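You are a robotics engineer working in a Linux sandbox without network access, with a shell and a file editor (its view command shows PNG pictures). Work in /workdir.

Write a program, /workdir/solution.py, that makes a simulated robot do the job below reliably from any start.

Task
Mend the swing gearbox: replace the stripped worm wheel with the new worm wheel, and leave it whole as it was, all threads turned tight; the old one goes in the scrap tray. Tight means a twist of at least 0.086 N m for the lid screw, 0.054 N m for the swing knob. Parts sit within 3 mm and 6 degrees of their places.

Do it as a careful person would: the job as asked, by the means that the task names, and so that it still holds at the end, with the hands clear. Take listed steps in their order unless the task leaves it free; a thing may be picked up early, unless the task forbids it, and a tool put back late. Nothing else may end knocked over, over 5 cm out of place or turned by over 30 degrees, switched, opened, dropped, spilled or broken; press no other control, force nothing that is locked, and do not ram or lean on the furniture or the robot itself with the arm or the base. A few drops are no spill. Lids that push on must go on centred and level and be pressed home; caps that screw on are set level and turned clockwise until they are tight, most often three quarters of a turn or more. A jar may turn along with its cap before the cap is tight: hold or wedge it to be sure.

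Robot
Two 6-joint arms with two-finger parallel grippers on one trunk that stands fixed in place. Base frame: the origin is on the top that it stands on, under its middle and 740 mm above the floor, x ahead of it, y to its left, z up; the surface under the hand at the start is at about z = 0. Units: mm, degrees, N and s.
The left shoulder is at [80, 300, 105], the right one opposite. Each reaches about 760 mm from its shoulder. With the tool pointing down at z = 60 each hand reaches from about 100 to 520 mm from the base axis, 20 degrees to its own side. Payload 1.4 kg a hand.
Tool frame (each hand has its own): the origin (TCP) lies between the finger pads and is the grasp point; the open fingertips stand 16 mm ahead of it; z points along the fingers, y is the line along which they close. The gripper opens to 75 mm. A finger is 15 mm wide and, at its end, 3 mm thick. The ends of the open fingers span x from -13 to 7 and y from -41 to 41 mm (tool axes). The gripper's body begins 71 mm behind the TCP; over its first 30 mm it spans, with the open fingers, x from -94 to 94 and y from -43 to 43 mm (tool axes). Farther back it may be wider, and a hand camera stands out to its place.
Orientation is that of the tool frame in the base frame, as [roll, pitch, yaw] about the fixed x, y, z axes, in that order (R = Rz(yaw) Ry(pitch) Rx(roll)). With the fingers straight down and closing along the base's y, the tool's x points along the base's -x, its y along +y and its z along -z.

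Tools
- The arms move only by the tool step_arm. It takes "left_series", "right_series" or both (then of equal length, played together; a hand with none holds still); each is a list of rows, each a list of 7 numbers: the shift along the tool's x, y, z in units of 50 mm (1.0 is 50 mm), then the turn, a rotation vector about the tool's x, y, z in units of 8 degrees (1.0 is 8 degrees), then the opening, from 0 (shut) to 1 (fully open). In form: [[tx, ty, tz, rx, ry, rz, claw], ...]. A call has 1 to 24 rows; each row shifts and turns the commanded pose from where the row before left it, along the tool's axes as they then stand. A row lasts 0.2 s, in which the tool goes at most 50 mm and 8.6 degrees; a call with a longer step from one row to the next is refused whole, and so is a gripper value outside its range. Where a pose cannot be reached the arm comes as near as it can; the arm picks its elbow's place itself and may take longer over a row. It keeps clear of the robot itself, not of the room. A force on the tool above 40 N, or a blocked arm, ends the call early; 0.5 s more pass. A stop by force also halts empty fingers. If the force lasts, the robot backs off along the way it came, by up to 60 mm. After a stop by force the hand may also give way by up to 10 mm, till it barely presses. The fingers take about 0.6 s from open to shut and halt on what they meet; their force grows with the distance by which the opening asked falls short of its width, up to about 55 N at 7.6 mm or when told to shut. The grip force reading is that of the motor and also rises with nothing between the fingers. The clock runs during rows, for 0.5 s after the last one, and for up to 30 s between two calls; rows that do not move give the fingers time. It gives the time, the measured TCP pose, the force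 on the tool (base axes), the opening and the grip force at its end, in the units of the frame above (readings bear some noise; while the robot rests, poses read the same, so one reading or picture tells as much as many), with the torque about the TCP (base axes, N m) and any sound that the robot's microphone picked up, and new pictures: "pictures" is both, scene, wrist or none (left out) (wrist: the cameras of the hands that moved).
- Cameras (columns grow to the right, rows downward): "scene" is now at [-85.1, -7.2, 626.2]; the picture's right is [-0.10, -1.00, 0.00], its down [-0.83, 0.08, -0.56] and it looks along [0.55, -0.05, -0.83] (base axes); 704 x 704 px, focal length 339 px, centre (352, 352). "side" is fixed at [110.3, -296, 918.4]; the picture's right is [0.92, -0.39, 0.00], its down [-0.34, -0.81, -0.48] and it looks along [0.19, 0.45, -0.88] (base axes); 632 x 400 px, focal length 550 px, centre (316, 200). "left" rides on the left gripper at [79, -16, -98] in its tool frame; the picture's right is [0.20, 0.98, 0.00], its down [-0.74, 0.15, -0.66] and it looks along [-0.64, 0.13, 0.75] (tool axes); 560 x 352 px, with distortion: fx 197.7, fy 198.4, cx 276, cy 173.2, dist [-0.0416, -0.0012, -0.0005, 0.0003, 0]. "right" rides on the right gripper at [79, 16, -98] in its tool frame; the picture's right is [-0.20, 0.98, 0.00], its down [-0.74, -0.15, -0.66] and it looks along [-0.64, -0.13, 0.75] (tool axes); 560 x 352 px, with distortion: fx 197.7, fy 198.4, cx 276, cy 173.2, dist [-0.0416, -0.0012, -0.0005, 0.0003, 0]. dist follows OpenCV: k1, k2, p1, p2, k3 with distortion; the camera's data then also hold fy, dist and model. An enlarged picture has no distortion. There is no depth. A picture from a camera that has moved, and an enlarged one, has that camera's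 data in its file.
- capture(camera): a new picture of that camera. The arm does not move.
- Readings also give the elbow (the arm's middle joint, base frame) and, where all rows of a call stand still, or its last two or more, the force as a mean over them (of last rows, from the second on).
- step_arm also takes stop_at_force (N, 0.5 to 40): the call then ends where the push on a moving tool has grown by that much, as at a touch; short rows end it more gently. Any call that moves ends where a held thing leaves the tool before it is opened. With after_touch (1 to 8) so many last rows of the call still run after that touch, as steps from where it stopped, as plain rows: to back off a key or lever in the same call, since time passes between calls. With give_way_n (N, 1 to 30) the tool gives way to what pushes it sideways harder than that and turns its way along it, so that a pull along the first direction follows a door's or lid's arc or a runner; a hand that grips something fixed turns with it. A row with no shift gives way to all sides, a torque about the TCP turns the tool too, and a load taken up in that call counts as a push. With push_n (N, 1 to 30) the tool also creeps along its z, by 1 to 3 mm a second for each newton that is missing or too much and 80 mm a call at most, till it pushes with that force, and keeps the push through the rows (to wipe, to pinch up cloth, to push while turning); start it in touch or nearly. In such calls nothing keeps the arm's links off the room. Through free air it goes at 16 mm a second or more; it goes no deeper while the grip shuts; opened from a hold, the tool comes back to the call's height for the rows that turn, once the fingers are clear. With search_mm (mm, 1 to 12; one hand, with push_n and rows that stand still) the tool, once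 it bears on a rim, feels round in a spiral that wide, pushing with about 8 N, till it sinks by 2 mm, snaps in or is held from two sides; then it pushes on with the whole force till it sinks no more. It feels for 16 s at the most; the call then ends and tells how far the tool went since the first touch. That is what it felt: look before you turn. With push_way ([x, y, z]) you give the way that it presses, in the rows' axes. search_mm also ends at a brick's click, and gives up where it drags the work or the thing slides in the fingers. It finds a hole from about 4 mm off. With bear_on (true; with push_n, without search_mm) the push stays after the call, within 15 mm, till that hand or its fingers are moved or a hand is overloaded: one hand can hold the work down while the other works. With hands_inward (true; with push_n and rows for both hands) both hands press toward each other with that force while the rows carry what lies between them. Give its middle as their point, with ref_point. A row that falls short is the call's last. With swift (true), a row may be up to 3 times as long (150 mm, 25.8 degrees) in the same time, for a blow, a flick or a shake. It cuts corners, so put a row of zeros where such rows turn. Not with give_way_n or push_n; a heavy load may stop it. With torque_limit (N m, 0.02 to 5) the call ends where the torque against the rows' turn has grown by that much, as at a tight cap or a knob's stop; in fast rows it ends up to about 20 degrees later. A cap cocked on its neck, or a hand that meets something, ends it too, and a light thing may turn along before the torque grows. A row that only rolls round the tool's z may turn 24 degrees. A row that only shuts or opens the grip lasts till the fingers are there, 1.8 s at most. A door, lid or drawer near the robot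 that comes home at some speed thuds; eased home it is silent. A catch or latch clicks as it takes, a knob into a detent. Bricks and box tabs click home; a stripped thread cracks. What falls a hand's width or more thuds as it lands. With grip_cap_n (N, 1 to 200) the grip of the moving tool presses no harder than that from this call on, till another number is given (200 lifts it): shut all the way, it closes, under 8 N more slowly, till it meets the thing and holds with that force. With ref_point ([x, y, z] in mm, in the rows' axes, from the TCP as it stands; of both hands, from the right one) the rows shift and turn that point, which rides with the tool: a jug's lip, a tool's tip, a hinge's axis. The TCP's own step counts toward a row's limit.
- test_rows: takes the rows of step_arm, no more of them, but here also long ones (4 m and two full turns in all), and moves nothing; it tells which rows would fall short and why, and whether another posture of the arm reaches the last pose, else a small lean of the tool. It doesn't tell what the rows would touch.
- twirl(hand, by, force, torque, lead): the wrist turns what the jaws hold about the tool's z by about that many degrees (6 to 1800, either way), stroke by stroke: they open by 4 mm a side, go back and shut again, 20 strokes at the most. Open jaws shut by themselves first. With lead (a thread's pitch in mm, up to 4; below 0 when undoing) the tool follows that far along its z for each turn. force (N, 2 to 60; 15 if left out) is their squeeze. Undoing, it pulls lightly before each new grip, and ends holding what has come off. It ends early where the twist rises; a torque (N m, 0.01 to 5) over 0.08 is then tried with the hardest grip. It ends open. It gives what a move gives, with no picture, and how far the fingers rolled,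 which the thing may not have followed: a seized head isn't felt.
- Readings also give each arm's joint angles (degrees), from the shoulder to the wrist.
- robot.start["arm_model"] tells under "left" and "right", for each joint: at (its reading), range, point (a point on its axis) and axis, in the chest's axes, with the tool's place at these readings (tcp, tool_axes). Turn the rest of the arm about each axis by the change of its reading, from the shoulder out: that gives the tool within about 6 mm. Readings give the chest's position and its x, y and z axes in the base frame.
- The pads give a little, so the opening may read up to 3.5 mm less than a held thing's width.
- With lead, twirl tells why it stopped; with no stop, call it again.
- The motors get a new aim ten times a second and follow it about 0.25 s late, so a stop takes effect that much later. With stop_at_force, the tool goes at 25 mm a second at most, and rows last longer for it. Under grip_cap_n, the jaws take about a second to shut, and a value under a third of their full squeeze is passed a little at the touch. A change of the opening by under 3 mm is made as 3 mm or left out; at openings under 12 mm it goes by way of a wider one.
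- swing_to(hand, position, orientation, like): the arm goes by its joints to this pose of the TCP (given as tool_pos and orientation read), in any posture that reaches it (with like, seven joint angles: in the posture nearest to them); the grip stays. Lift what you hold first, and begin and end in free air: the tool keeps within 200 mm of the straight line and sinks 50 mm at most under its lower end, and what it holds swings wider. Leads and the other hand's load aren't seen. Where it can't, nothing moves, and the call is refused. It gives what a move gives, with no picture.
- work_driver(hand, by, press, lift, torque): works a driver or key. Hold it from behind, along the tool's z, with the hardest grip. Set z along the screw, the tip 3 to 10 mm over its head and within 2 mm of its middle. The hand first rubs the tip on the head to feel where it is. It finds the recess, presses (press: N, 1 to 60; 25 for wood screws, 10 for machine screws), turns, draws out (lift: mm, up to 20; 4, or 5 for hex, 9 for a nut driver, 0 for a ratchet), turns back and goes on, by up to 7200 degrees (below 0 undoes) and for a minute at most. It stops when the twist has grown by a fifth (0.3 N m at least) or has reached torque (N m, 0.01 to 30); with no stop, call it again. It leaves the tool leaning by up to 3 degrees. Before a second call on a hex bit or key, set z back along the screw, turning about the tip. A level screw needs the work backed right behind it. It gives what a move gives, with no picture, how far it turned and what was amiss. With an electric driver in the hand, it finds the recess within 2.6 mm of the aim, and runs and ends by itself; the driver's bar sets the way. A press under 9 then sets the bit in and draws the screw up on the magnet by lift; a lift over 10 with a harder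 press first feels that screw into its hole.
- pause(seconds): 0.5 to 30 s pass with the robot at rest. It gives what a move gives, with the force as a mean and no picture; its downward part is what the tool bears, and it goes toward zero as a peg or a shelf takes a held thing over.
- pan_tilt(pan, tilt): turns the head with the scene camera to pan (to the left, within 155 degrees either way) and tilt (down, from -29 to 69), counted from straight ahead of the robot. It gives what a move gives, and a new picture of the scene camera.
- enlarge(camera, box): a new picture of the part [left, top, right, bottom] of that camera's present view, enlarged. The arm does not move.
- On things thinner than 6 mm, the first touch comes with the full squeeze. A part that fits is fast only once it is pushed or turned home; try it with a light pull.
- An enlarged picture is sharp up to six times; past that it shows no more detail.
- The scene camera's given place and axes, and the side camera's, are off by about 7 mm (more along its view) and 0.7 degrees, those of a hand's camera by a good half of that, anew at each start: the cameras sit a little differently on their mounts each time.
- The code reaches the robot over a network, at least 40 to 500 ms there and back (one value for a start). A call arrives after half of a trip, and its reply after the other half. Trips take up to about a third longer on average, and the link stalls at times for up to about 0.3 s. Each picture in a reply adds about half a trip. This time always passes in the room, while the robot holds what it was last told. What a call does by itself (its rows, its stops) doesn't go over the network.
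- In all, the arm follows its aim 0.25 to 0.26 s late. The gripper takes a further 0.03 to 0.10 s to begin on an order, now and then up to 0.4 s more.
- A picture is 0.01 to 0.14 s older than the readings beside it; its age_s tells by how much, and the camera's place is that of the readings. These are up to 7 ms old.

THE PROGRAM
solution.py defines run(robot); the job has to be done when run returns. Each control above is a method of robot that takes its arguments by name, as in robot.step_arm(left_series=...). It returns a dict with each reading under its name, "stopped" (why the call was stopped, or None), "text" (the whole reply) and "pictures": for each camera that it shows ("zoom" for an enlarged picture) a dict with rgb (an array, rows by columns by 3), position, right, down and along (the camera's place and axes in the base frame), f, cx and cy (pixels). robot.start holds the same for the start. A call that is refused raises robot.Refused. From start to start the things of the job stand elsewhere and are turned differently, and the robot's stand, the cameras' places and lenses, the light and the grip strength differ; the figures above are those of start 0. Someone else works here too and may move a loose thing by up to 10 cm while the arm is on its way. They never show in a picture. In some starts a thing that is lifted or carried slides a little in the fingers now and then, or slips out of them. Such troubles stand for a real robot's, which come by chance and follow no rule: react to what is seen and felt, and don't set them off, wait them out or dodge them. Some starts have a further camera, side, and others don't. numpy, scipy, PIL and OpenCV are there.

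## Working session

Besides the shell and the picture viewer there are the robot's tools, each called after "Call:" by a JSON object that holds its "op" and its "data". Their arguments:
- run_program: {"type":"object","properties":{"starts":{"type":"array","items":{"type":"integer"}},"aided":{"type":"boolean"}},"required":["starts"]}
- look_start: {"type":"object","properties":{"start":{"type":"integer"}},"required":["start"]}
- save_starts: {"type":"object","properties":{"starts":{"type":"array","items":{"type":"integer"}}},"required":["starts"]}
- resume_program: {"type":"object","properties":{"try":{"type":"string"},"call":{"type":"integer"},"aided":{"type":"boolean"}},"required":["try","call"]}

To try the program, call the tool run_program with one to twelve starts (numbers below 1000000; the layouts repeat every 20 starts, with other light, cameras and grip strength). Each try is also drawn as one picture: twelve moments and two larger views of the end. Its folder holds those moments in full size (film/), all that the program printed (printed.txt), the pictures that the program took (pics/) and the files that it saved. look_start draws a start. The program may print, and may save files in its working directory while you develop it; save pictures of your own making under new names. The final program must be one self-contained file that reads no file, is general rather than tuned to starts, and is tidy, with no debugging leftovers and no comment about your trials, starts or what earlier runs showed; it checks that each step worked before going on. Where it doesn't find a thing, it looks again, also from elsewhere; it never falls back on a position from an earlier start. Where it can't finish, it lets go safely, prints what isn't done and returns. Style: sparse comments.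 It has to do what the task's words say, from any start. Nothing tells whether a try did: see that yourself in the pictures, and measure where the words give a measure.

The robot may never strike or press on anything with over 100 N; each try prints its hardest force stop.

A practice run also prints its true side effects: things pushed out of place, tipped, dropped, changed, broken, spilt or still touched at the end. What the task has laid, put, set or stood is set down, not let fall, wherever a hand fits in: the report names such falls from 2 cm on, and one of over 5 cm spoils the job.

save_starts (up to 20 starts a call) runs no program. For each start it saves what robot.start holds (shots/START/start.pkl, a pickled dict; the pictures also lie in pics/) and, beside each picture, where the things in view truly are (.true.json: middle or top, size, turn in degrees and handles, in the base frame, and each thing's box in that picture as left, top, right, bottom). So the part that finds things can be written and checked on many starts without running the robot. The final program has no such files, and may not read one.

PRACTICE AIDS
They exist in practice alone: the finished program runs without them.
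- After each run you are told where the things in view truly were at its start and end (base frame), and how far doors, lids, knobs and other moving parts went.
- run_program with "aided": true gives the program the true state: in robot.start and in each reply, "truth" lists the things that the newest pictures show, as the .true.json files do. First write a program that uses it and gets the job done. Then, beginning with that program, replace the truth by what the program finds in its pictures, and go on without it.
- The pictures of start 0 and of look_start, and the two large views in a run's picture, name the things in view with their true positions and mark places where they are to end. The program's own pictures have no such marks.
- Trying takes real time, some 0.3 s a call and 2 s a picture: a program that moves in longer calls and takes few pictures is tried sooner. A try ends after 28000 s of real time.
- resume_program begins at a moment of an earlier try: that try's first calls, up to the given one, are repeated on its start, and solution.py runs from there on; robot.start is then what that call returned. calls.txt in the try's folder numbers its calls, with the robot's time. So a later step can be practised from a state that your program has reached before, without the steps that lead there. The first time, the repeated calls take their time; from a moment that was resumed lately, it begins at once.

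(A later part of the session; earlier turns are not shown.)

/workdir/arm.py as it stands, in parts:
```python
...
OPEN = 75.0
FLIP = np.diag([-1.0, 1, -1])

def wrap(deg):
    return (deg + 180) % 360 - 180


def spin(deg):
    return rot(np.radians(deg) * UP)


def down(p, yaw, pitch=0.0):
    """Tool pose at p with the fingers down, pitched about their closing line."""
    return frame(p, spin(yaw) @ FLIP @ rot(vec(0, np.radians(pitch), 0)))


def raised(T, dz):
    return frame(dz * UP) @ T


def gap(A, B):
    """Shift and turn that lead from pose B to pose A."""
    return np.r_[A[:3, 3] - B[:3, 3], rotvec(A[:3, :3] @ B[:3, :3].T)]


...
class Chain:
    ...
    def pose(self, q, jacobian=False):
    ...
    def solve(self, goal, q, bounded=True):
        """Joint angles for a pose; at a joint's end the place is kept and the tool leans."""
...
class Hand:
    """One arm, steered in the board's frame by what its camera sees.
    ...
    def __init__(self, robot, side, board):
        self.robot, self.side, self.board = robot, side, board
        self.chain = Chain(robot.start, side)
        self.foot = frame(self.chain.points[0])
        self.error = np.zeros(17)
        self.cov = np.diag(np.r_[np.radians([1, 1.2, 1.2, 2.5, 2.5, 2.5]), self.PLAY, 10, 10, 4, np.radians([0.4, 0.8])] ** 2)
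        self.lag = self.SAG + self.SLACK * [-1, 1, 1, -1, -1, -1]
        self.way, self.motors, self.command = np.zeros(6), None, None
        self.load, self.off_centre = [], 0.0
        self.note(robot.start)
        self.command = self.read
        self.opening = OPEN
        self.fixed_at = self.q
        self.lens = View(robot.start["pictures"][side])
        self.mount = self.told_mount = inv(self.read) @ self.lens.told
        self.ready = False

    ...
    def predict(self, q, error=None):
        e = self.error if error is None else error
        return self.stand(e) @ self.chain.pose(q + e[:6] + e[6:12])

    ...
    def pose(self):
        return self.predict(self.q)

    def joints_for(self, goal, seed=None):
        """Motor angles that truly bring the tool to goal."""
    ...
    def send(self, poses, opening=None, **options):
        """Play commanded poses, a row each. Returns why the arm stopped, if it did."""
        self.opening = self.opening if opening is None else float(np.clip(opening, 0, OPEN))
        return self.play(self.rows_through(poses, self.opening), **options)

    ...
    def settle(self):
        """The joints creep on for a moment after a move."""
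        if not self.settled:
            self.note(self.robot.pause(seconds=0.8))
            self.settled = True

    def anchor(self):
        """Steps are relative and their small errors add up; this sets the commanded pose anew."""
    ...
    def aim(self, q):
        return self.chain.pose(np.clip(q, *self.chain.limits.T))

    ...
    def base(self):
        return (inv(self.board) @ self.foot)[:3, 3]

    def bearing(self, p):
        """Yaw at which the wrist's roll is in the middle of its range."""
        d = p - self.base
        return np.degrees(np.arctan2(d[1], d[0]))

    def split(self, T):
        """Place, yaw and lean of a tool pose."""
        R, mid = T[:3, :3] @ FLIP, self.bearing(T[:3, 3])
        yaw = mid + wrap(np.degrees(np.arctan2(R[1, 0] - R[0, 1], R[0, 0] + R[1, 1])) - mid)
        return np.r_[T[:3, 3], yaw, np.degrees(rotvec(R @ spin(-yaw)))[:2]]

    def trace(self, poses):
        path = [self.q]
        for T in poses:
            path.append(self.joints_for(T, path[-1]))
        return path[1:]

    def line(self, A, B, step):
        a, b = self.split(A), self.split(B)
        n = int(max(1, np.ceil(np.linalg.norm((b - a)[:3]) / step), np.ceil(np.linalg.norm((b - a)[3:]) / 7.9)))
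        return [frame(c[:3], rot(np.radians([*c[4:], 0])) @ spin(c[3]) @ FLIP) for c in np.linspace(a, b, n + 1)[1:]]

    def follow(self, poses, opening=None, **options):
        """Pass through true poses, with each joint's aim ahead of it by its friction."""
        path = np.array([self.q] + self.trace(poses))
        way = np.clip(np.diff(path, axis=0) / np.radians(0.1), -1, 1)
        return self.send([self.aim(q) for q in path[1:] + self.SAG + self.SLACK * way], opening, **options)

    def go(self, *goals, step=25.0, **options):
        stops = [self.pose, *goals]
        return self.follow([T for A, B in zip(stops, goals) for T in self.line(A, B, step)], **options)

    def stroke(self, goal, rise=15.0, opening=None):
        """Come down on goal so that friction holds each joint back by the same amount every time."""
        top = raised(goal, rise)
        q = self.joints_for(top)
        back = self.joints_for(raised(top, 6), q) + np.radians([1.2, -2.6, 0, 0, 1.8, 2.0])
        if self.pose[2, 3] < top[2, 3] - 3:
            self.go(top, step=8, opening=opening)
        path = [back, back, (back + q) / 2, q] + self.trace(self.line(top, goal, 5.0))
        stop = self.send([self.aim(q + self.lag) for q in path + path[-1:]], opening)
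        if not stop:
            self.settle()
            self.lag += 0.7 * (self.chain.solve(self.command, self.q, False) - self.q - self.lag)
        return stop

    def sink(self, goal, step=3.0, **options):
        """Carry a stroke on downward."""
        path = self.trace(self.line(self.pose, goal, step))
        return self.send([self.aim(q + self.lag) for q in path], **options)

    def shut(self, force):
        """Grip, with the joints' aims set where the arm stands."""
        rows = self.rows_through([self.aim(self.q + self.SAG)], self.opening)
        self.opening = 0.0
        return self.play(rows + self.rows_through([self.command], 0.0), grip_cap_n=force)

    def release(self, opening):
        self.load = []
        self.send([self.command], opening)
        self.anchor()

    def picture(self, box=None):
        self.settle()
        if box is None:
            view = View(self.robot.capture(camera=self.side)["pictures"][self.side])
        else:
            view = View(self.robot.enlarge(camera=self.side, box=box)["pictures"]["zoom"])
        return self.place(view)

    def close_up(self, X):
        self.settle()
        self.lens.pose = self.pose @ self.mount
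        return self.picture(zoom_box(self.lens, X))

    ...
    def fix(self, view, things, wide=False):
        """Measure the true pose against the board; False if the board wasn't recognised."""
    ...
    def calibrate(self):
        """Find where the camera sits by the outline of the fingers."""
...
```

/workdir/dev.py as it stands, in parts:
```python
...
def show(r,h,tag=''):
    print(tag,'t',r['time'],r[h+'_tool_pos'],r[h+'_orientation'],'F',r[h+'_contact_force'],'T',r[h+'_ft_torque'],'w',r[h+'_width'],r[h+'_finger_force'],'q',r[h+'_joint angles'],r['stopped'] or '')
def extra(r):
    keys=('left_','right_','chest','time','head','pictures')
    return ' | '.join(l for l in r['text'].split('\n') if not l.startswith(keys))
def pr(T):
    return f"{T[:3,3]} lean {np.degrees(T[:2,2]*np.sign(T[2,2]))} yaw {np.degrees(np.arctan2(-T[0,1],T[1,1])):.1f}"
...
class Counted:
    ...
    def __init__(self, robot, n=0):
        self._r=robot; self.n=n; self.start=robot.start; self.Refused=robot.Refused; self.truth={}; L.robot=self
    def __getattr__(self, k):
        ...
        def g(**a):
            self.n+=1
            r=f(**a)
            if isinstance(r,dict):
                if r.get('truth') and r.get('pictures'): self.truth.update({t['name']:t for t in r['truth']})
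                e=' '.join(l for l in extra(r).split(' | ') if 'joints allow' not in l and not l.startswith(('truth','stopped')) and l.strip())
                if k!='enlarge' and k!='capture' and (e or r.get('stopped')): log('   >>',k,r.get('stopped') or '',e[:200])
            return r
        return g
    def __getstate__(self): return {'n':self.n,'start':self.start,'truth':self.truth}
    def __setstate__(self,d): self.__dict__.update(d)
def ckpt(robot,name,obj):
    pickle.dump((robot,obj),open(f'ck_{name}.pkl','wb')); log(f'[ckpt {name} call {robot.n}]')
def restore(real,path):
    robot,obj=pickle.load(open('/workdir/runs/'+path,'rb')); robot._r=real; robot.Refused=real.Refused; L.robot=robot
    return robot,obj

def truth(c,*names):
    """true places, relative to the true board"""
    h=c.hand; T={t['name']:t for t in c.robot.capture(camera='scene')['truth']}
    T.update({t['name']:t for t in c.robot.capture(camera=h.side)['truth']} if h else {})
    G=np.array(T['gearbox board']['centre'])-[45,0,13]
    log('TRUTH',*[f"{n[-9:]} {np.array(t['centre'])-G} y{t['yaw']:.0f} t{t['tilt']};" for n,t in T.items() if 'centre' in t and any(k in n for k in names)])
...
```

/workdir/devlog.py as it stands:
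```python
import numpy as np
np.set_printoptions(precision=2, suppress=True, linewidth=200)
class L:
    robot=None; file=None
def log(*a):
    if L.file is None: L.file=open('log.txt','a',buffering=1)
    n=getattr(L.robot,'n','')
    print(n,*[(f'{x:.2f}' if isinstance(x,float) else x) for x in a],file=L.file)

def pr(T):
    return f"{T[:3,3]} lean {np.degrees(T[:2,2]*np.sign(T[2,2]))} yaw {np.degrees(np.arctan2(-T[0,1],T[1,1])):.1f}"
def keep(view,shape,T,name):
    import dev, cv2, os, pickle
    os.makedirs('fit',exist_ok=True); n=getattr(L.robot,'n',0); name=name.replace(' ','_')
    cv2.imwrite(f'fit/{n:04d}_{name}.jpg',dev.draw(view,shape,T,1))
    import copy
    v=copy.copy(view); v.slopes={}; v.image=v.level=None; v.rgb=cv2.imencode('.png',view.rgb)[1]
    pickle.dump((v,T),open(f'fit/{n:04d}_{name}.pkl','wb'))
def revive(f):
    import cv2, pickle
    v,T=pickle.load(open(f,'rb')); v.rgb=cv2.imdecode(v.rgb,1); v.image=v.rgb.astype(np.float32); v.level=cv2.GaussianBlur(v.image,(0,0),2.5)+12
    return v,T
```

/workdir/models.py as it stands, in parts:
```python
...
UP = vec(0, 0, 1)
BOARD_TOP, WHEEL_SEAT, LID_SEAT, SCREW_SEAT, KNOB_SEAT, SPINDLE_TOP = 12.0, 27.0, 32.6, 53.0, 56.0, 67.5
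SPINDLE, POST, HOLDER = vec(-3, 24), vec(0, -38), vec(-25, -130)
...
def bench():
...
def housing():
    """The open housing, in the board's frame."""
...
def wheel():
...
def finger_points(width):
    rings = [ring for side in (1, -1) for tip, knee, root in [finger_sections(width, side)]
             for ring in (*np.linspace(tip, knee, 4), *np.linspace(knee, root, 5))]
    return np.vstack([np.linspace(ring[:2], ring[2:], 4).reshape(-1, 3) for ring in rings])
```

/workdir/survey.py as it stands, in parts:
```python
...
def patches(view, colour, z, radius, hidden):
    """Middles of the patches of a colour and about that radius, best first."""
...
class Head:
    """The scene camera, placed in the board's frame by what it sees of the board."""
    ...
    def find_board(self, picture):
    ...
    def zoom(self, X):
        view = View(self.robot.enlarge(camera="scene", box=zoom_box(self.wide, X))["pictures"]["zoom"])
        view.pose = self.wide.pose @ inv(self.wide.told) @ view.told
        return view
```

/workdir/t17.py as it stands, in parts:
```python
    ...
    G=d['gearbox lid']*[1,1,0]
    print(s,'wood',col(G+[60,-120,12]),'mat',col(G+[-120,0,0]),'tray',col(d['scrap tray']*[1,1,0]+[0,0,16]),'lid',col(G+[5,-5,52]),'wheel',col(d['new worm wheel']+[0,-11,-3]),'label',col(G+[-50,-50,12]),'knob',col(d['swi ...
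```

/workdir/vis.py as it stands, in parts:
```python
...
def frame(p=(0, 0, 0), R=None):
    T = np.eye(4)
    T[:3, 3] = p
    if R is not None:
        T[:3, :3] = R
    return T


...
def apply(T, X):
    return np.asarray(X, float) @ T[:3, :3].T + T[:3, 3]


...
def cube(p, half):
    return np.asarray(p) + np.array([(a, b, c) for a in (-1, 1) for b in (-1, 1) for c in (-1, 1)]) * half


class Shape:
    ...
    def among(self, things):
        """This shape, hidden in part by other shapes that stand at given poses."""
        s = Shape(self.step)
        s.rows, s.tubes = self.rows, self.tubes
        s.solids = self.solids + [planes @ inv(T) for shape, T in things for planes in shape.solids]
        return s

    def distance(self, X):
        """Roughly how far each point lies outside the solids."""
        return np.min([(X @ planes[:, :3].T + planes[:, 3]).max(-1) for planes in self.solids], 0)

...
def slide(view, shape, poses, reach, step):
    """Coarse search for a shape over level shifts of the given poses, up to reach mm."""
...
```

```bash
cd /workdir && cp job.py old/job_v1.py && cp arm.py old/arm_v2.py && python3 - <<'EOF'
s=open('arm.py').read()
s=s.replace('''def wrap(deg):''','''class Trouble(Exception):
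    """A step went wrong in a way that a new look may mend."""


def wrap(deg):''')
s=s.replace('''        """Play commanded poses, a row each. Returns why the arm stopped, if it did."""''','''        """Play commanded poses, a row each. True if a torque limit ended them."""''')
s=s.replace('''                self.command = self.read
                return reply["stopped"]
        return None
''','''                self.command = self.read
                if "torque_limit" in options and "torque" in reply["stopped"]:
                    return True
                raise Trouble("the %s arm was stopped (%s)" % (self.side, reply["stopped"]))
        return False
''')
s=s.replace('''        stop = self.send([self.aim(q + self.lag) for q in path + path[-1:]], opening)
        if not stop:
            self.settle()
            self.lag += 0.7 * (self.chain.solve(self.command, self.q, False) - self.q - self.lag)
        return stop
''','''        self.send([self.aim(q + self.lag) for q in path + path[-1:]], opening)
        self.settle()
        if self.pose[2, 3] < goal[2, 3] + 3 or not self.load:
            self.lag += 0.7 * (self.chain.solve(self.command, self.q, False) - self.q - self.lag)
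''')
s=s.replace('''    def sink(self, goal, step=3.0, **options):
        """Carry a stroke on downward."""
        path = self.trace(self.line(self.pose, goal, step))
        return self.send([self.aim(q + self.lag) for q in path], **options)
''','''    def sink(self, goal, step=3.0):
        """Carry a stroke on downward."""
        self.send([self.aim(q + self.lag) for q in self.trace(self.line(self.pose, goal, step))])
        self.settle()

    def lift(self, goal):
        """Go straight up to goal; friction makes the first move fall short."""
        self.go(goal, step=2.5)
        self.settle()
        short = goal[2, 3] - self.pose[2, 3]
        if short > 1:
            self.go(raised(goal, min(short, 4)), step=2.5)
''')
open('arm.py','w').write(s)
EOF
cat > job.py <<'EOF'
from survey import *
from devlog import err, mark  # dev


class Part:
    """A thing of the job: its looks, how it is gripped, and where it stands in the board's frame."""

    def __init__(self, name, shape, colour, half, width=0.0, grip=(0, 0, 0), force=25.0):
        self.name, self.shape, self.colour, self.half = name, shape, colour, vec(*half)
        self.width, self.grip, self.force = width, vec(*grip), force
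        self.opening = min(width + 18, OPEN)
        self.round = half[0] == half[1]
        self.pose, self.seated, self.risen = None, False, 0.0

    def corners(self, T, margin=0.0):
        if self.round:
            return cube(apply(T, self.half[2] * UP), 0.8 * self.half + margin * vec(1, 1, 0))
        return apply(T, cube(self.half[2] * UP, self.half + margin * vec(1, 1, 0)))


class Threaded(Part):
    """A part that is turned: thread pitch and length in mm, and the twist that counts as tight."""

    def __init__(self, *looks, pitch, length, torque):
        super().__init__(*looks)
        self.pitch, self.length, self.torque = pitch, length, torque
        self.strokes = int(np.ceil(2 * length / pitch))


def yaw_of(T):
    return np.degrees(np.arctan2(T[1, 0] - T[0, 1], T[0, 0] + T[1, 1]))


def tilt_of(T):
    return np.degrees(np.arccos(np.clip(T[2, 2], -1, 1)))


class Cell:
    """The two hands, the head, and what is known of the things on the board."""

    def __init__(self, robot):
        self.robot, self.head = robot, Head(robot)
        self.knob = Threaded("swing knob", knob(), "black", (11.2, 11.2, 13), 21.8, (0, 0, 29), 20,
                             pitch=0.95, length=6.0, torque=0.085)
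        self.screw = Threaded("lid screw", screw(), None, (8.4, 8.4, 7.8), 15.7, (0, 0, 20), 32,
                              pitch=0.8, length=3.4, torque=0.13)
        self.lid = Part("lid", lid(), "slate", (52, 28, 10), 55.5, (-6, 0, 21), 30)
        self.old = Part("stripped worm wheel", wheel(), "wood", (16, 16, 10.4), 17.3, (0, 0, 27))
        self.new = Part("new worm wheel", wheel(), "white", (16, 16, 10.4), 17.3, (0, 0, 27))
        self.tray = Part("scrap tray", tray(), "red", (50, 37.5, 11))
        self.parts = [self.knob, self.screw, self.lid, self.old, self.new, self.tray]
        self.box = np.eye(4)
        self.hands, self.hand, self.held, self.grasp = {}, None, None, None

    def seat(self, part):
        if part is self.lid:
            return self.box @ frame(LID_SEAT * UP, spin(90))
        if part is self.screw:
            return self.box @ frame((*POST, SCREW_SEAT + part.risen))
        return self.box @ frame((*SPINDLE, (KNOB_SEAT if part is self.knob else WHEEL_SEAT) + part.risen))

    def things(self, *but):
        return [(p.shape, p.pose) for p in self.parts if p.pose is not None and p not in but]

    def obstacles(self, *but):
        return bench().among(self.things(*but) + [(housing(), self.box)])

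    # Looking

    def begin(self):
        if not self.head.find_board(self.robot.start["pictures"]["scene"]):
            raise Trouble("the board isn't in sight")
        self.hands = {side: Hand(self.robot, side, self.head.board) for side in ("right", "left")}
        for part in (self.knob, self.screw, self.lid, self.old):
            part.pose, part.seated = self.seat(part), True

    def spot(self, part):
        """Find a loose thing with the head's camera."""
        part.pose = None
        view = self.head.zoom(cube((25, 0, 12), (200, 370, 0)))
        for p, patch in patches(view, part.colour, BOARD_TOP + 1.3 * part.half[2], part.half[1], self.obstacles()):
            near = self.head.zoom(cube(p, part.half + 20))
            near.covers = self.things()
            yaws = [0] if part.round else patch[2] + 90 + vec(-6, 0, 6)
            T = slide(near, part.shape, [frame((*p[:2], BOARD_TOP), spin(a)) for a in yaws], 12, 1.5)[0]
            T, share, _ = fit(near, part.shape, T, (3, 3, 0.3, 0.3, 0.3, 0.1 if part.round else 4))
            log('spot', part.name, pr(T), share, err(part, T))
            keep(near, part.shape, T, 'spot ' + part.name)  # dev
            if share > 0.55:
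                part.pose = T
                return
        raise Trouble("the %s isn't in sight" % part.name)

    def sight(self):
        """Measure the hand's true pose."""
        view = self.hand.picture()
        before = self.hand.pose  # dev
        seen = self.hand.fix(view, self.things()) or self.hand.fix(view, self.things(), wide=True)
        log('  fix', self.hand.share, gap(self.hand.pose, before)[:3], pr(self.hand.pose))
        return seen

    def find(self, part, T, reach):
        """Pose of an upright part near T, and the share of its outline that shows there."""
        view = self.hand.close_up(part.corners(T, reach + 2))
        view.covers += self.things(part, self.lid if part is self.screw else None)
        step = 3.5 * np.linalg.norm(view.pose[:3, 3] - T[:3, 3]) / view.f[0]
        T = slide(view, part.shape, [T], reach, step)[0]
        T, share, _ = fit(view, part.shape, T, (1.5, 1.5, 0.3, 0.3, 0.3, 0.1 if part.round else 2))
        log('  find', part.name, pr(T), share, err(part, T))
        keep(view, part.shape, T, part.name)  # dev
        return T, share

    def look(self, part, reach=3.0):
        """Measure where a standing thing is, with the hand's camera."""
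        if part.seated:
            return self.look_at_box()
        T, share = self.find(part, part.pose, reach)
        part.pose = T if share > 0.5 else None
        if part.pose is None:
            raise Trouble("the %s isn't where it was" % part.name)

    def box_view(self):
        view = self.hand.close_up(cube(40 * UP, (30, 54, 12)))
        view.covers += self.things(self.lid)
        closed = self.lid.seated and self.held is not self.lid
        return (view, self.lid.shape, self.seat(self.lid)) if closed else (view, housing(), self.box)

    def look_at_box(self):
        """The gearbox has some play in its frame."""
        view, shape, T = self.box_view()
        S, share, _ = fit(view, shape, T, (0.8, 0.8, 0.2, 0.2, 0.2, 0.7), reach=8)
        log('  boxpose', share, pr(S), err(self.lid, S) if shape is self.lid.shape else '')
        keep(view, shape, S, 'boxpose')  # dev
        if share > 0.45:
            S = S @ inv(T) @ self.box
            self.box = frame(S[:3, 3] * (1, 1, 0), spin(yaw_of(S)))
            for part in self.parts:
                if part.seated and part is not self.held:
                    part.pose = self.seat(part)

    def box_rests(self, lift):
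        """Whether the gearbox stayed in its frame while the held part rose by lift."""
        view, shape, T = self.box_view()
        low = fit(view, shape, T, (0.5, 0.5, 0.1, 0.1, 0.1, 0.5), reach=4)
        high = fit(view, shape, raised(T, lift), (0.7, 0.7, 0.7, 1, 1, 0.5), reach=8)
        log('  rests', lift, low[1], high[1], err('housing'))
        keep(view, shape, low[0], 'rests')  # dev
        return low[1] > (high[1] if shape is self.lid.shape else 0.6 if self.held is self.lid else max(high[1], 0.5))

    def check_grasp(self):
        """See how the held part sits in the fingers."""
        hand, part = self.hand, self.held
        hand.settle()
        if abs(hand.width - part.width) > 2.5:
            raise Trouble("the %s has left the fingers" % part.name)
        T = hand.pose @ self.grasp
        view = hand.close_up(part.corners(T, 5))
        view.covers = view.covers[:1]
        fits = []
        for dz in (0, -2, -4):
            S = slide(view, part.shape, [raised(T, dz)], 4, 0.4)[0]
            S, share, _ = fit(view, part.shape, S, (1, 1, 0.7, *((1.5, 1.5, 0.1) if part.round else (0.3, 2, 0.5))))
            fits.append((share - 0.015 * np.linalg.norm(gap(S, T)[:3]), S))
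        share, S = max(fits, key=lambda f: f[0])
        G = inv(hand.pose) @ S
        log('  grasp', part.name, np.array([f[0] for f in fits]), gap(G, self.grasp)[:3], np.degrees(gap(G, self.grasp)[3:]), G[:3, 3], err(part, S))
        keep(view, part.shape, S, 'held ' + part.name)  # dev
        if share > 0.45:
            self.set_grasp(G)
            hand.off_centre = float(np.clip(G[1, 3], -1.2, 1.2))

    # Moving

    def stretch(self, side, *poses):
        far = [np.linalg.norm(T[:2, 3] - self.hands[side].base[:2]) for T in poses]
        return max(max(far), 570 - min(far))

    def hand_for(self, *poses, liked="right"):
        return min(self.hands, key=lambda side: max(self.stretch(side, *poses), 410) - (side == liked))

    def rest(self):
        hand = self.hand
        if hand is not None:
            self.travel(inv(hand.board) @ down((260, 340 if hand.side == "left" else -340, 150), 0))

    def use(self, side):
        if self.hand is not self.hands[side]:
            self.rest()
        hand = self.hand = self.hands[side]
        for p in ((-20, 150, 140), (-50, 110, 160), (20, 180, 130), (-30, 60, 170)):
            if hand.ready:
                return
            p = vec(*p) * (1, 1 if side == "left" else -1, 1)
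            hand.go(raised(hand.pose, max(0, p[2] - hand.pose[2, 3])), down(p, hand.bearing(p)))
            hand.ready = hand.calibrate() and hand.fix(hand.picture(), self.things(), wide=True)
            log('ready', side, hand.ready, pr(hand.pose), getattr(hand, 'share', None))
        if not hand.ready:
            raise Trouble("the %s hand's camera doesn't recognise the board" % side)

    def travel(self, goal, opening=None):
        """Go to goal over everything that stands on the board."""
        hand, start = self.hand, self.hand.pose
        hang = 16 if self.held is None else self.grasp[2, 3]
        top = hang + max([SPINDLE_TOP + 5] + [p.pose[2, 3] + 2 * p.half[2] for p in self.parts if p.pose is not None]) + 8
        if start[2, 3] < top - 2:
            hand.go(raised(start, top - start[2, 3]), step=12)
        hand.go(*[raised(goal, top - goal[2, 3])] * int(goal[2, 3] < top - 2), goal, opening=opening)

    def align(self, goal, tolerance, rise=10.0):
        hand = self.hand
        for n in range(7):
            hand.stroke(goal, rise)
            self.sight()
            miss = gap(goal, hand.pose)
            log('  align', miss[:3], np.degrees(miss[3:]))
            if np.linalg.norm(miss[:2]) < tolerance * (1 + n / 6) and abs(miss[2]) < 2:
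                return

    # Gripping

    def grip_pose(self, part, yaw, T=None):
        T = part.pose if T is None else T
        return down(apply(T, part.grip), yaw) @ frame((0, -self.hand.off_centre, 0))

    def best_yaw(self, part, T):
        hand, room = self.hand, self.obstacles(part)
        mid = hand.bearing(T[:3, 3])
        if part is self.lid:
            return yaw_of(T) + 180 * (hand.side == "left")

        def cost(roll):
            goal = self.grip_pose(part, mid + roll, T)
            lean = sum(np.linalg.norm(gap(S, hand.predict(hand.joints_for(S)))[3:]) for S in (goal, raised(goal, 35)))
            tight = max(0, 7 - room.distance(apply(goal, finger_points(part.opening))).min())
            return tight + np.degrees(lean) + abs(roll) / 90
        return mid + min(np.arange(-90, 91, 15), key=cost)

    def take(self, part, yaw=None):
        """Grip a standing part."""
        hand = self.hand
        yaw = self.best_yaw(part, part.pose) if yaw is None else yaw
        self.travel(raised(self.grip_pose(part, yaw), 32), part.opening)
        hand.anchor()
        self.sight()
        self.look(part, 8)
        for n in range(4):
            if not part.round:
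                yaw += wrap(2 * (yaw_of(part.pose) - yaw)) / 2
            hand.stroke(self.grip_pose(part, yaw), 15)
            self.sight()
            if n == 0 and not part.seated:
                self.look(part)
            miss = gap(self.grip_pose(part, yaw), hand.pose)
            log('  take', miss[:3], np.degrees(miss[3:]))
            if np.linalg.norm(miss[:2]) < 1.3 + 0.3 * n and abs(miss[2]) < 1.6:
                break
        self.clasp(part)

    def clasp(self, part, force=None):
        hand = self.hand
        hand.shut(force or part.force)
        log('  clasp', part.name, hand.width, hand.reply[hand.side + '_finger_force'], pr(hand.pose))
        if abs(hand.width - part.width) > 2.5:
            hand.release(part.opening)
            raise Trouble("the grip missed the " + part.name)
        T = inv(hand.pose) @ part.pose
        R = rot((0, np.arctan2(-T[0, 2], -T[2, 2]), 0)) @ FLIP @ spin(180 * (not part.round and T[0, 0] > 0))
        self.held, part.pose = part, None
        self.set_grasp(frame((T[0, 3], hand.off_centre, T[2, 3]), R))

    def set_grasp(self, G):
        self.grasp = G
        self.hand.load = [(self.held.shape, G)]

    @property
    def carried(self):
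        return self.hand.pose @ self.grasp

    def let_go(self):
        part, T = self.held, self.carried
        part.pose, self.held = self.seat(part) if part.seated else frame(T[:3, 3], spin(yaw_of(T))), None
        self.hand.release(part.opening)

    def free_spot(self, part):
        """A pose on the board, clear of everything and in easy reach."""
        hand, room = self.hand, self.obstacles(part)
        half = part.half + (8, 8 if part.round else 25, 0)
        rim = [(a, b, 5) for a in np.linspace(-1, 1, 5) * half[0] for b in np.linspace(-1, 1, 5) * half[1]]
        X = np.array([(x, y, BOARD_TOP) for x in range(-50, 141, 10) for y in range(-220, 221, 10)])
        turned = wrap(yaw_of(self.carried) - hand.split(hand.pose)[3])
        poses = [frame(p, spin(hand.bearing(p) + turned + roll)) for p in X for roll in ((0,) if part.round else (-45, 0, 45))]
        points = np.array([apply(T, rim) for T in poses])
        X = points.mean(1)[:, :2]
        clear = room.distance(points).min(1)
        inside = np.minimum(vec(120, 250) - np.abs(points[..., :2] - (45, 0)), 0).min((1, 2))
        reach = np.linalg.norm(X - hand.base[:2], axis=1)
        cost = np.maximum(0, 30 - clear) - 3 * inside + np.maximum(0, np.abs(reach - 300) - 60) / 3 + np.linalg.norm(X, axis=1) / 20
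        T = poses[cost.argmin()]
        log('free spot', pr(T), cost.min(), clear[cost.argmin()], reach[cost.argmin()])
        return frame(T[:3, 3], spin(self.best_yaw(part, T))) if part.round else T

    def put(self, T):
        """Set the held part down at T."""
        hand, part = self.hand, self.held
        self.travel(raised(T @ inv(self.grasp), 25))
        hand.anchor()
        self.sight()
        self.check_grasp()
        goal = T @ inv(self.grasp)
        hand.stroke(raised(goal, 5), 10)
        self.sight()
        hand.sink(raised(hand.pose, goal[2, 3] - hand.pose[2, 3] - 3.5))
        log('  put', pr(self.carried))
        self.let_go()
        part.pose[2, 3] = T[2, 3]
        hand.go(raised(hand.pose, 32), step=10)
        self.sight()
        self.look(part, 5)

    def draw_out(self, *lifts):
        """Lift the held part straight out of its seat, and see that the gearbox stays behind."""
        hand, start = self.hand, self.hand.pose
        for dz in lifts:
            hand.lift(raised(start, dz))
            self.sight()
            if not self.box_rests(hand.pose[2, 3] - start[2, 3]):
                hand.go(raised(start, -2), step=2)
                raise Trouble("the %s doesn't come off the gearbox" % self.held.name)
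        self.held.seated = False

    def over_seat(self, yaw, z):
        """Tool pose that has the held part over its seat, with its foot at height z."""
        return frame((*self.seat(self.held)[:2, 3], z), spin(yaw)) @ inv(self.grasp)

    def thread_on(self, yaw, mouth, depth, tolerance):
        """Lower the held part over the spindle, whose tip it meets with its foot at height mouth."""
        hand = self.hand
        self.travel(self.over_seat(yaw, mouth + 20))
        hand.anchor()
        for aside in ((0, 0), (0, 0), (1.3, 0), (-1.3, 0), (0, 1.2), (0, -1.2)):
            self.sight()
            self.look_at_box()
            self.check_grasp()
            aside = frame((*aside, 0))
            self.align(self.over_seat(yaw, mouth + 4) @ aside, tolerance)
            hand.sink(self.over_seat(yaw, mouth - depth - 2) @ aside, 2)
            log('  thread on', pr(self.carried), err(self.held, self.carried))
            if self.carried[2, 3] < mouth - depth + 2:
                return
            hand.go(self.over_seat(yaw, mouth + 20), step=4)
        raise Trouble("the %s doesn't go over the spindle" % self.held.name)

    # Threads

    def turn(self, by, dz=0.0, **options):
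        """Turn the held part about its upright axis."""
        hand, C = self.hand, frame(self.carried[:3, 3] * (1, 1, 0))
        T, n = hand.pose, int(np.ceil(abs(by) / 7.6))
        return hand.follow([C @ frame(dz * t * UP, spin(by * t)) @ inv(C) @ T for t in np.arange(1, n + 1) / n], **options)

    def grip_thread(self, part, roll, force=None):
        """Take a new grip on a part that sits on its thread, with the wrist rolled so far."""
        yaw = self.hand.bearing(self.seat(part)[:3, 3]) + roll
        if self.held is not part:
            return self.take(part, yaw)
        self.let_go()
        goal = self.grip_pose(part, yaw)
        self.hand.go(raised(goal, 8))
        self.hand.stroke(goal, 6)
        self.clasp(part, force)

    def loosen(self, part):
        """Undo a thread. One that was put back at its very start comes free only after a turn inward."""
        strokes = int(np.ceil(2 * (part.length - part.risen) / part.pitch)) + 1
        if part.risen == part.length:
            self.grip_thread(part, -30)
            self.turn(-50, -1)
            self.turn(160, -0.5)
            strokes = 4
        for n in range(strokes):
            self.grip_thread(part, -90, 32)
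            rise = min(part.pitch / 2, part.length - part.risen)
            self.turn(180, rise)
            part.risen = min(part.risen + part.pitch / 2, part.length)
            log('  undo', n, pr(self.carried), self.hand.reply[self.hand.side + '_ft_torque'])

    def tighten(self, part):
        """Turn a thread home by half turns, till the twist rises twice in a row."""
        hand, firm = self.hand, 0
        for n in range(part.strokes + 10):
            if n or self.held is not part:
                self.grip_thread(part, 90, part.force + 4 * max(0, n - part.strokes - 1))
            stopped = self.turn(-180, -part.pitch / 2 - 0.5, torque_limit=part.torque)
            turned = hand.bearing(self.carried[:3, 3]) + 90 - hand.split(hand.pose)[3]
            part.risen = max(0.0, part.risen - part.pitch * turned / 360)
            log('  tighten', n, stopped, turned, part.risen, pr(self.carried), hand.reply[hand.side + '_ft_torque'], err(part, self.seat(part), True))
            firm = firm + 1 if stopped and (not firm or turned < 70) else int(stopped)
            if firm == 2:
                break
        self.let_go()
        hand.go(raised(hand.pose, 25), step=8)
        if firm < 2:
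            raise Trouble("the %s doesn't come tight" % part.name)
        part.risen = 0.0
        self.sight()
        self.look_at_box()
        T, share = self.find(part, self.seat(part), 5)
        log('  tight', gap(T, self.seat(part))[:3], share)

    # The job's steps; each may be called again after a mishap

    def fetch(self, part, goal, liked="right"):
        """Take a part with a hand that also reaches goal."""
        if self.held is part:
            return
        if part.pose is None:
            self.rest()
            self.spot(part)
        self.use(self.hand_for(part.pose, goal, liked=liked))
        self.take(part)

    def knob_off(self):
        if self.knob.seated:
            self.use(self.hand_for(self.box))
            self.loosen(self.knob)
            self.draw_out(8, 20)
        if self.held is self.knob:
            self.put(self.free_spot(self.knob))

    def lid_off(self):
        if self.lid.seated:
            self.loosen(self.screw)
            self.let_go()
            self.take(self.lid)
            self.screw.pose, self.screw.seated = None, False
            try:
                self.draw_out(44)
            except Trouble:
                self.screw.pose, self.screw.seated = self.seat(self.screw), True
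                raise
        if self.held is self.lid:
            self.put(self.free_spot(self.lid))

    def old_out(self):
        old, tray = self.old, self.tray
        if tray.pose is None:
            self.rest()
            self.spot(tray)
        self.fetch(old, tray.pose, self.hand.side)
        if old.seated:
            self.draw_out(9, 50)
        yaw = self.best_yaw(old, raised(tray.pose, 4))
        self.travel(frame((*tray.pose[:2, 3], 70), spin(yaw)) @ inv(self.grasp))
        self.sight()
        self.look(tray, 10)
        self.put(frame((*tray.pose[:2, 3], BOARD_TOP + 4), spin(yaw)))

    def new_in(self):
        new = self.new
        self.fetch(new, self.box, self.hand.side)
        hand = self.hand
        yaw = hand.bearing(self.seat(new)[:3, 3])
        self.thread_on(yaw, SPINDLE_TOP, 7, 0.9)
        new.seated = True
        hand.sink(self.over_seat(yaw, WHEEL_SEAT - 5))
        log('  home', pr(self.carried), err(new, self.carried))
        self.let_go()
        hand.go(raised(hand.pose, 40), step=8)
        self.sight()
        self.look_at_box()
        T, share = self.find(new, self.seat(new), 5)
        log('  seated', gap(T, self.seat(new))[:3], share)

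    def screw_in_lid(self):
        """Where the screw's head shows on the held lid."""
        self.hand.load = []
        T, share = self.find(self.screw, self.carried @ frame((POST[1], 0, 20.2)), 5)
        self.set_grasp(self.grasp)
        return apply(inv(self.carried), T[:3, 3]), share

    def lid_on(self):
        lid, screw = self.lid, self.screw
        self.fetch(lid, self.box)
        hand, yaw = self.hand, yaw_of(self.seat(lid))
        self.travel(self.over_seat(yaw, 84))
        hand.anchor()
        self.sight()
        self.look_at_box()
        self.check_grasp()
        self.align(self.over_seat(yaw, 55), 1.3)
        for _ in range(5):
            self.check_grasp()
            before = self.screw_in_lid()
            self.align(self.over_seat(yaw, 45), 0.5)
            hand.sink(self.over_seat(yaw, 36), 2)
            after = self.screw_in_lid()
            log('  lid', pr(self.carried), before, after, err(screw, self.carried @ frame((POST[1], 0, 20.2))))
            if np.linalg.norm(after[0] - before[0]) < 1.5 and self.carried[2, 3] < 39:
                break
            hand.lift(self.over_seat(yaw, 55))
            self.sight()
        else:
            raise Trouble("the lid's screw doesn't find its hole")
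        hand.sink(self.over_seat(yaw, LID_SEAT - 4), 2)
        log('  home', pr(self.carried), err(lid, self.carried))
        lid.seated = screw.seated = True
        self.let_go()
        screw.pose = self.seat(screw)

    def screw_tight(self):
        self.tighten(self.screw)

    def knob_on(self):
        knob = self.knob
        if not knob.seated:
            self.fetch(knob, self.box)
            self.thread_on(self.hand.bearing(self.seat(knob)[:3, 3]) + 90, SPINDLE_TOP, 5.5, 0.6)
            knob.seated = True
        self.tighten(knob)

    def recover(self):
        hand, part = self.hand, self.held
        if part is not None and abs(hand.width - part.width) > 2.5:
            self.held, hand.load = None, []
            part.pose = self.seat(part) if part.seated else None
        elif part is not None and part.seated:
            self.let_go()

    def mend(self, first=0):
        steps = [self.knob_off, self.lid_off, self.old_out, self.new_in, self.lid_on, self.screw_tight, self.knob_on]
        for step in steps[first:]:
            mark(step.__name__, self)  # dev
            for attempt in range(3):
                try:
                    step()
                    break
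                except Trouble as trouble:
                    log('TROUBLE', step.__name__, trouble)
                    mark('trouble', self)  # dev
                    self.recover()
            else:
                raise Trouble("gave up")
        self.rest()
EOF
cat >> devlog.py <<'EOF'
MID={'swing knob':13,'lid screw':1.9,'lid':10.2,'stripped worm wheel':10.4,'new worm wheel':10.4,'scrap tray':11}
def err(part,T=None,fresh=False):
    """true minus estimated place (aided runs only)"""
    r=L.robot
    if not getattr(r,'truth',None): return ''
    if fresh: r.capture(camera=r.cell.hand.side)
    G=np.array(r.truth['gearbox board']['centre'])-[45,0,13]
    if part=='housing':
        t=r.truth['gearbox housing']; return f"| housing {np.array(t['centre'])-G-[0,7,40]} t{t['tilt']}"
    n='gearbox lid' if part.name=='lid' else part.name
    t=r.truth.get(n)
    if t is None or r.seen.get(n)!=r.last: return '| unseen'
    return f"| err {(np.array(t['centre'])-G-T[:3,3]-T[:3,2]*MID[part.name]).round(1)} y{t['yaw']:.0f} t{t['tilt']}"
def mark(name,c):
    import dev
    r=L.robot; log('==',name,'t',c.hand.reply['time'] if c.hand else 0)
    dev.ckpt(r,f'{r.n:04d}_{name}',c)
EOF
python3 - <<'EOF'
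s=open('/workdir/dev.py').read()
s=s.replace("self.truth={}; L.robot=self","self.truth={t['name']:t for t in robot.start.get('truth') or []}; self.seen={}; self.last=0; self.cell=None; L.robot=self")
s=s.replace("if r.get('truth') and r.get('pictures'): self.truth.update({t['name']:t for t in r['truth']})","if r.get('truth') and r.get('pictures'):\n                    self.truth.update({t['name']:t for t in r['truth']}); self.last=self.n; self.seen.update({t['name']:self.n for t in r['truth']})")
s=s.replace("return {'n':self.n,'start':self.start,'truth':self.truth}","return {'n':self.n,'start':self.start,'truth':self.truth,'seen':{},'last':0,'cell':None}")
s=s.replace("robot.Refused=real.Refused; L.robot=robot\n","robot.Refused=real.Refused; L.robot=robot; robot.cell=obj; robot.seen={}; robot.last=0\n")
open('/workdir/dev.py','w').write(s)
EOF
cat > solution.py <<'EOF'
import sys
sys.path.insert(0,'/workdir')
from job import *
from dev import *
def run(real):
    robot,o=restore(real,'036_start7/ck_lid_over.pkl')
    c=Cell(robot); robot.cell=c
    for a in ('head','box','hands','hand','grasp'): setattr(c,a,getattr(o,a))
    for p,q in zip(c.parts,o.parts): p.pose,p.seated=q.pose,q.seated
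    c.held=c.lid; c.screw.pose=None; c.screw.seated=False; c.screw.risen=c.screw.length; c.knob.risen=c.knob.length
    c.mend(4)
EOF
python3 -c "import job"
```

```text
(no output)
```

Call:
{"op": "resume_program", "data": {"try": "036_start7", "call": 578, "aided": true}}

```text
start 7: the program ran to its end; ended at 1412 s after 284 calls; force stops 0; side effects: none; picture: runs/040_start7/film.png
truly, at the start (base frame, mm): new worm wheel middle [192.0, 71.0, 23.0], turned -81.0 degrees; gearbox lid middle [220.0, -95.0, 43.0], turned -90.0 degrees; lid screw middle [220.0, -133.0, 55.0], turned -90.0 degrees; swing knob middle [217.0, -71.0, 69.0], turned -90.0 degrees; scrap top [325.0, -19.0, 16.0], turned -46.0 degrees; gearbox leaflet middle [545.0, -95.0, 133.0], turned -90.0 degrees; gearbox board middle [265.0, -95.0, 13.0], turned -90.0 degrees; gearbox housing middle [220.0, -88.0, 40.0], turned -90.0 degrees; scrap tray middle [325.0, -19.0, 23.0], turned -46.0 degrees
truly, at the end (base frame, mm): gearbox lid middle [221.0, -95.0, 43.0], turned -90.0 degrees; lid screw middle [220.0, -133.0, 55.0], turned -53.0 degrees; swing knob middle [217.0, -71.0, 69.0], turned 85.0 degrees; stripped worm wheel middle [324.0, -17.0, 27.0], turned -96.0 degrees; scrap top [325.0, -19.0, 16.0], turned -46.0 degrees; gearbox housing middle [220.0, -88.0, 40.0], turned -90.0 degrees; gearbox board middle [265.0, -95.0, 13.0], turned -90.0 degrees; scrap tray middle [325.0, -19.0, 23.0], turned -46.0 degrees; gearbox leaflet middle [545.0, -95.0, 133.0], turned -90.0 degrees
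```

```bash
cd /workdir; cat runs/040_start7/log.txt | grep -v "  fix" | cut -c1-230
```

```text
578 == lid_on t 837.50
578 [ckpt 0578_lid_on call 578]
583   boxpose 0.87 [-0.3   0.17 -0.01] lean [ 0.   -0.02] yaw -0.1 
584   grasp lid [0.75 0.7  0.45] [ 0.66  0.07 -0.55] [0.01 1.49 0.05] [-5.98 -0.81 19.59] | err [ 0.2  0.2 -0. ] y-90 t2
587   align [ 0.66 -1.1   0.64] [ 0.03 -0.05 -0.26]
588   grasp lid [0.83 0.78 0.69] [0.22 0.09 0.04] [-0.07  0.14 -0.01] [-5.77 -0.72 19.63] | err [ 0.1  0.9 -0.5] y-90 t1
589   find lid screw [ -0.87 -36.8   74.72] lean [0.1  0.29] yaw 90.3 0.48 | err [-0.1 -0.2  0.4] y-49 t1
592   align [ 0.   -1.22  0.43] [-0.06  0.15  0.14]
596   align [-0.49  0.09  0.15] [-0.15 -0.12 -0.05]
599   find lid screw [  0.33 -37.06  54.9 ] lean [ 0.23 -0.32] yaw 90.0 0.45 | err [-0.3 -0.9  1.2] y-47 t0
599   lid [ 0.73  0.23 34.66] lean [ 0.11 -0.38] yaw 90.0 (array([-37.9 ,  -0.01,  20.29]), 0.48055555555555557) (array([-37.16,   0.47,  20.49]), 0.45403899721448465) | err [-0.8 -0.1  1.5] y-47 t0
601   home [-0.02 -0.44 32.24] lean [ 0.22 -0.24] yaw 90.0 | err [-0.   0.5  2.6] y-90 t0
603 == screw_tight t 865.90
603 [ckpt 0603_screw_tight call 603]
609   boxpose 0.69 [-0.2  -0.11 32.59] lean [-0.09  0.18] yaw 89.8 | err [0.2 0.1 0.2] y-90 t0
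612   take [-0.39  1.11 -0.31] [0.43 0.2  0.14]
613   clasp lid screw 15.70 28.20 [ -0.62 -39.52  76.84] lean [-0.27  0.37] yaw 135.5
616   tighten 0 False 178.59 3.00 [ -1.16 -39.59  55.79] lean [-0.12 -0.13] yaw -43.3 [-0.06, 0.02, 0.08] | err [ 0.3  0.2 -0.9] y133 t0
622   clasp lid screw 15.70 28.00 [ -0.92 -37.9   76.38] lean [ 0.24 -0.08] yaw 135.3
625   tighten 1 False 178.68 2.61 [ -0.52 -38.71  55.44] lean [-0.01 -0.01] yaw -43.4 [0.07, -0.02, 0.05] | err [0.3 0.2 0.5] y-46 t0
631   clasp lid screw 15.70 28.40 [ -1.03 -38.9   75.79] lean [-0.18  0.02] yaw 135.5
634   tighten 2 False 178.57 2.21 [ -0.75 -38.83  54.73] lean [-0.11  0.  ] yaw -43.2 [-0.02, -0.05, 0.08] | err [ 0.3  0.2 -0.1] y134 t0
640   clasp lid screw 15.70 28.00 [ -0.95 -38.73  75.1 ] lean [-0.11 -0.04] yaw 135.6
643   tighten 3 False 178.54 1.81 [ -1.15 -38.86  54.55] lean [0.22 0.07] yaw -43.1 [0.14, -0.02, 0.06] | err [0.3 0.2 0.3] y-46 t0
649   clasp lid screw 15.70 28.60 [ -0.34 -39.01  75.22] lean [ 0.02 -0.02] yaw 135.3
652   tighten 4 False 178.75 1.42 [ -0.61 -38.91  53.94] lean [-0.11  0.11] yaw -43.4 [0.14, 0.01, 0.11] | err [ 0.3  0.2 -0.3] y135 t0
658   clasp lid screw 15.70 28.30 [ -0.05 -38.13  74.23] lean [-0.15 -0.39] yaw 135.5
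661   tighten 5 False 178.60 1.02 [ -0.92 -38.42  54.16] lean [0.35 0.31] yaw -43.1 [0.1, -0.04, 0.04] | err [0.3 1.2 0.1] y-45 t1
667   clasp lid screw 15.70 28.20 [ -0.86 -38.95  74.11] lean [-0.24 -0.07] yaw 135.3
670   tighten 6 False 178.80 0.62 [ -0.32 -39.49  53.48] lean [-0.3   0.16] yaw -43.6 [0.09, 0.02, 0.11] | err [0.3 0.2 0.5] y135 t0
676   clasp lid screw 15.70 28.30 [ -1.4  -37.7   74.26] lean [0.03 0.23] yaw 135.4
679   tighten 7 False 178.06 0.23 [ -0.81 -39.52  52.59] lean [-0.06 -0.06] yaw -42.8 [0.11, 0.01, 0.17] | err [ 0.3  0.2 -0.1] y-43 t0
685   clasp lid screw 15.70 27.80 [ -0.11 -39.67  72.14] lean [-0.11 -0.04] yaw 135.4
686    >> step_arm stopped in row 5 (right hand): the torque grew by the amount asked; the commanded pose is now the measured one 
687   tighten 8 True 23.14 0.17 [ -0.55 -37.15  53.09] lean [0.14 0.05] yaw 112.5 [0.08, 0.0, -0.15] | err [ 0.3  0.2 -0.1] y-52 t0
693   clasp lid screw 15.60 27.80 [ -1.52 -38.26  73.47] lean [-0.03  0.03] yaw 135.6
694    >> step_arm stopped in row 4 (right hand): the torque grew by the amount asked; the commanded pose is now the measured one 
695   tighten 9 True 3.85 0.17 [ -0.16 -37.67  52.65] lean [0.3  0.47] yaw 131.6 [0.05, -0.11, -0.15] | err [ 0.3  0.2 -0.1] y-53 t0
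701   boxpose 0.66 [ 0.23  0.14 32.54] lean [-0.02  0.09] yaw 90.3 | err [-0.2 -0.2  0.3] y-90 t0
702   find lid screw [  0.47 -37.47  52.71] lean [0.21 0.32] yaw 0.3 0.47 | err [-0.5 -0.5  0.4] y-53 t0
702   tight [ 0.02  0.44 -0.29] 0.47
702 == knob_on t 1065.50
702 [ckpt 0702_knob_on call 702]
707   find swing knob [ 99.   -47.7   11.95] lean [-0.07  0.22] yaw 30.2 0.71 | err [ 0.  -0.4  0. ] y-30 t0
711   find swing knob [ 99.13 -47.49  11.87] lean [0.   0.21] yaw 30.2 0.72 | err [-0.1 -0.6  0.1] y-30 t0
711   take [-0.31  1.15 -2.56] [-0.11  0.63  0.06]
715   take [-0.9  -0.03 -0.35] [-0.09  0.02  0.27]
716   clasp swing knob 22.00 16.90 [ 99.64 -47.19  41.29] lean [0.01 0.04] yaw 30.0
722   boxpose 0.65 [ 0.06  0.1  32.49] lean [-0.16 -0.06] yaw 90.2 | err [-0.  -0.1  0.3] y-90 t0
723   grasp swing knob [0.85 0.85 0.84] [ 0.25 -0.57  0.39] [ 0.19  0.19 -0.  ] [ 0.82 -1.29 29.81] | err [ 0.1 -0.3  0.6] y84 t0
726   align [-0.69 -1.32  0.83] [0.19 0.07 0.01]
730   align [0.68 0.9  0.5 ] [ 0.2   0.09 -0.19]
734   align [-0.3  -0.39 -0.27] [ 0.14 -0.22 -0.14]
736   thread on [-3.16 24.32 61.01] lean [ 0.28 -0.13] yaw 145.2 | err [ 1.1 -0.3 11. ] y85 t1
739   tighten 0 False 178.66 5.53 [-3.87 22.06 60.05] lean [-0.49  0.28] yaw -33.7 [-0.07, 0.07, 0.06] | err [-1.1 -0.1 -0.5] y-95 t0
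745   clasp swing knob 22.00 17.10 [-3.34 23.09 91.79] lean [-0.28 -0.29] yaw 144.9
748   tighten 1 False 178.73 5.06 [-3.83 22.38 60.74] lean [0.47 0.58] yaw -33.7 [0.08, -0.04, 0.02] | err [ 0.9 -0.1 -1.1] y86 t0
754   clasp swing knob 22.00 17.00 [-3.73 22.41 90.6 ] lean [0.08 0.32] yaw 145.1
757   tighten 2 False 178.58 4.59 [-3.13 22.05 60.15] lean [-0.16 -0.11] yaw -33.7 [0.02, -0.03, 0.06] | err [-0.1 -0.1 -0.6] y-93 t0
763   clasp swing knob 22.00 17.20 [-3.62 23.25 88.57] lean [-0.11 -0.25] yaw 144.6
766   tighten 3 False 178.64 4.11 [-2.23 21.79 59.56] lean [0.16 0.4 ] yaw -34.0 [0.07, -0.1, 0.12] | err [-0.1  0.9 -0.1] y87 t0
772   clasp swing knob 22.00 17.20 [-3.66 23.47 89.49] lean [-0.07 -0.27] yaw 145.3
775   tighten 4 False 178.21 3.64 [-3.45 22.6  59.45] lean [0.37 0.53] yaw -33.2 [0.07, -0.1, 0.11] | err [-0.1  0.9 -0.6] y-92 t0
781   clasp swing knob 22.00 16.40 [-4.66 24.31 88.47] lean [ 0.04 -0.13] yaw 145.3
784   tighten 5 False 178.39 3.17 [-3.54 23.18 58.67] lean [0.27 0.22] yaw -33.3 [0.06, -0.08, 0.07] | err [ 0.9  0.9 -0.2] y89 t0
790   clasp swing knob 22.00 16.80 [-2.51 23.17 89.28] lean [-0.32 -0.14] yaw 144.6
793   tighten 6 False 179.13 2.70 [-2.44 21.79 58.42] lean [0.29 0.79] yaw -34.4 [0.06, -0.11, 0.08] | err [-0.1  0.9 -0.7] y-91 t1
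799   clasp swing knob 22.00 17.10 [-2.59 22.82 87.43] lean [ 0.02 -0.12] yaw 145.1
802   tighten 7 False 178.21 2.23 [-2.73 21.74 57.92] lean [-0.16  0.6 ] yaw -33.5 [0.0, 0.04, 0.09] | err [-1.1  0.9 -0.2] y89 t0
808   clasp swing knob 22.00 16.60 [-4.51 23.33 88.54] lean [-0.16 -0.05] yaw 145.3
811   tighten 8 False 178.29 1.76 [-3.52 22.38 57.11] lean [-0.11  0.13] yaw -33.3 [-0.03, 0.0, 0.08] | err [-0.1 -0.1 -0.8] y-90 t0
817   clasp swing knob 21.90 16.90 [-2.02 22.1  86.46] lean [-0.31  0.04] yaw 144.6
820   tighten 9 False 178.61 1.29 [-1.99 21.36 56.97] lean [-0.07  0.44] yaw -34.1 [0.11, -0.04, 0.11] | err [-0.1  0.9 -0.3] y90 t0
826   clasp swing knob 22.00 17.40 [-4.83 23.94 87.43] lean [ 0.22 -0.  ] yaw 145.4
829   tighten 10 False 178.30 0.82 [-3.52 22.34 56.11] lean [-0.14 -0.01] yaw -33.4 [-0.09, -0.03, 0.08] | err [-0.1 -0.1  0.2] y-90 t0
835   clasp swing knob 21.90 17.40 [-4.49 23.81 84.79] lean [-0.13  0.  ] yaw 145.5
838   tighten 11 False 177.65 0.35 [-3.82 22.57 55.84] lean [0.16 0.12] yaw -32.6 [0.08, -0.02, 0.16] | err [-0.1 -0.1 -0.3] y92 t0
844   clasp swing knob 21.80 16.80 [-3.06 22.25 86.28] lean [-0.27  0.06] yaw 144.5
845    >> step_arm stopped in row 4 (right hand): the torque grew by the amount asked; the commanded pose is now the measured one 
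846   tighten 12 True 11.03 0.32 [-3.47 25.61 56.  ] lean [0.1  0.01] yaw 134.3 [0.07, -0.09, -0.17] | err [-0.1 -0.1 -0.3] y85 t0
852   clasp swing knob 22.00 16.70 [-4.85 23.69 85.44] lean [-0.16  0.12] yaw 145.4
853    >> step_arm stopped in row 3 (right hand): the torque grew by the amount asked; the commanded pose is now the measured one 
854   tighten 13 True 2.65 0.31 [-2.52 24.8  56.14] lean [-0.   -0.01] yaw 142.4 [0.02, -0.1, -0.18] | err [-0.1 -0.1 -0.3] y85 t0
860   boxpose 0.76 [ 0.57 -0.26 32.43] lean [-0.16 -0.11] yaw 89.8 | err [0.5 0.3 0.4] y-90 t0
861   find swing knob [-2.59 23.97 55.7 ] lean [-0.18  0.03] yaw -0.2 0.92 | err [-0.4  0.   0.3] y85 t0
861   tight [-0.33  0.16 -0.3 ] 0.92
```

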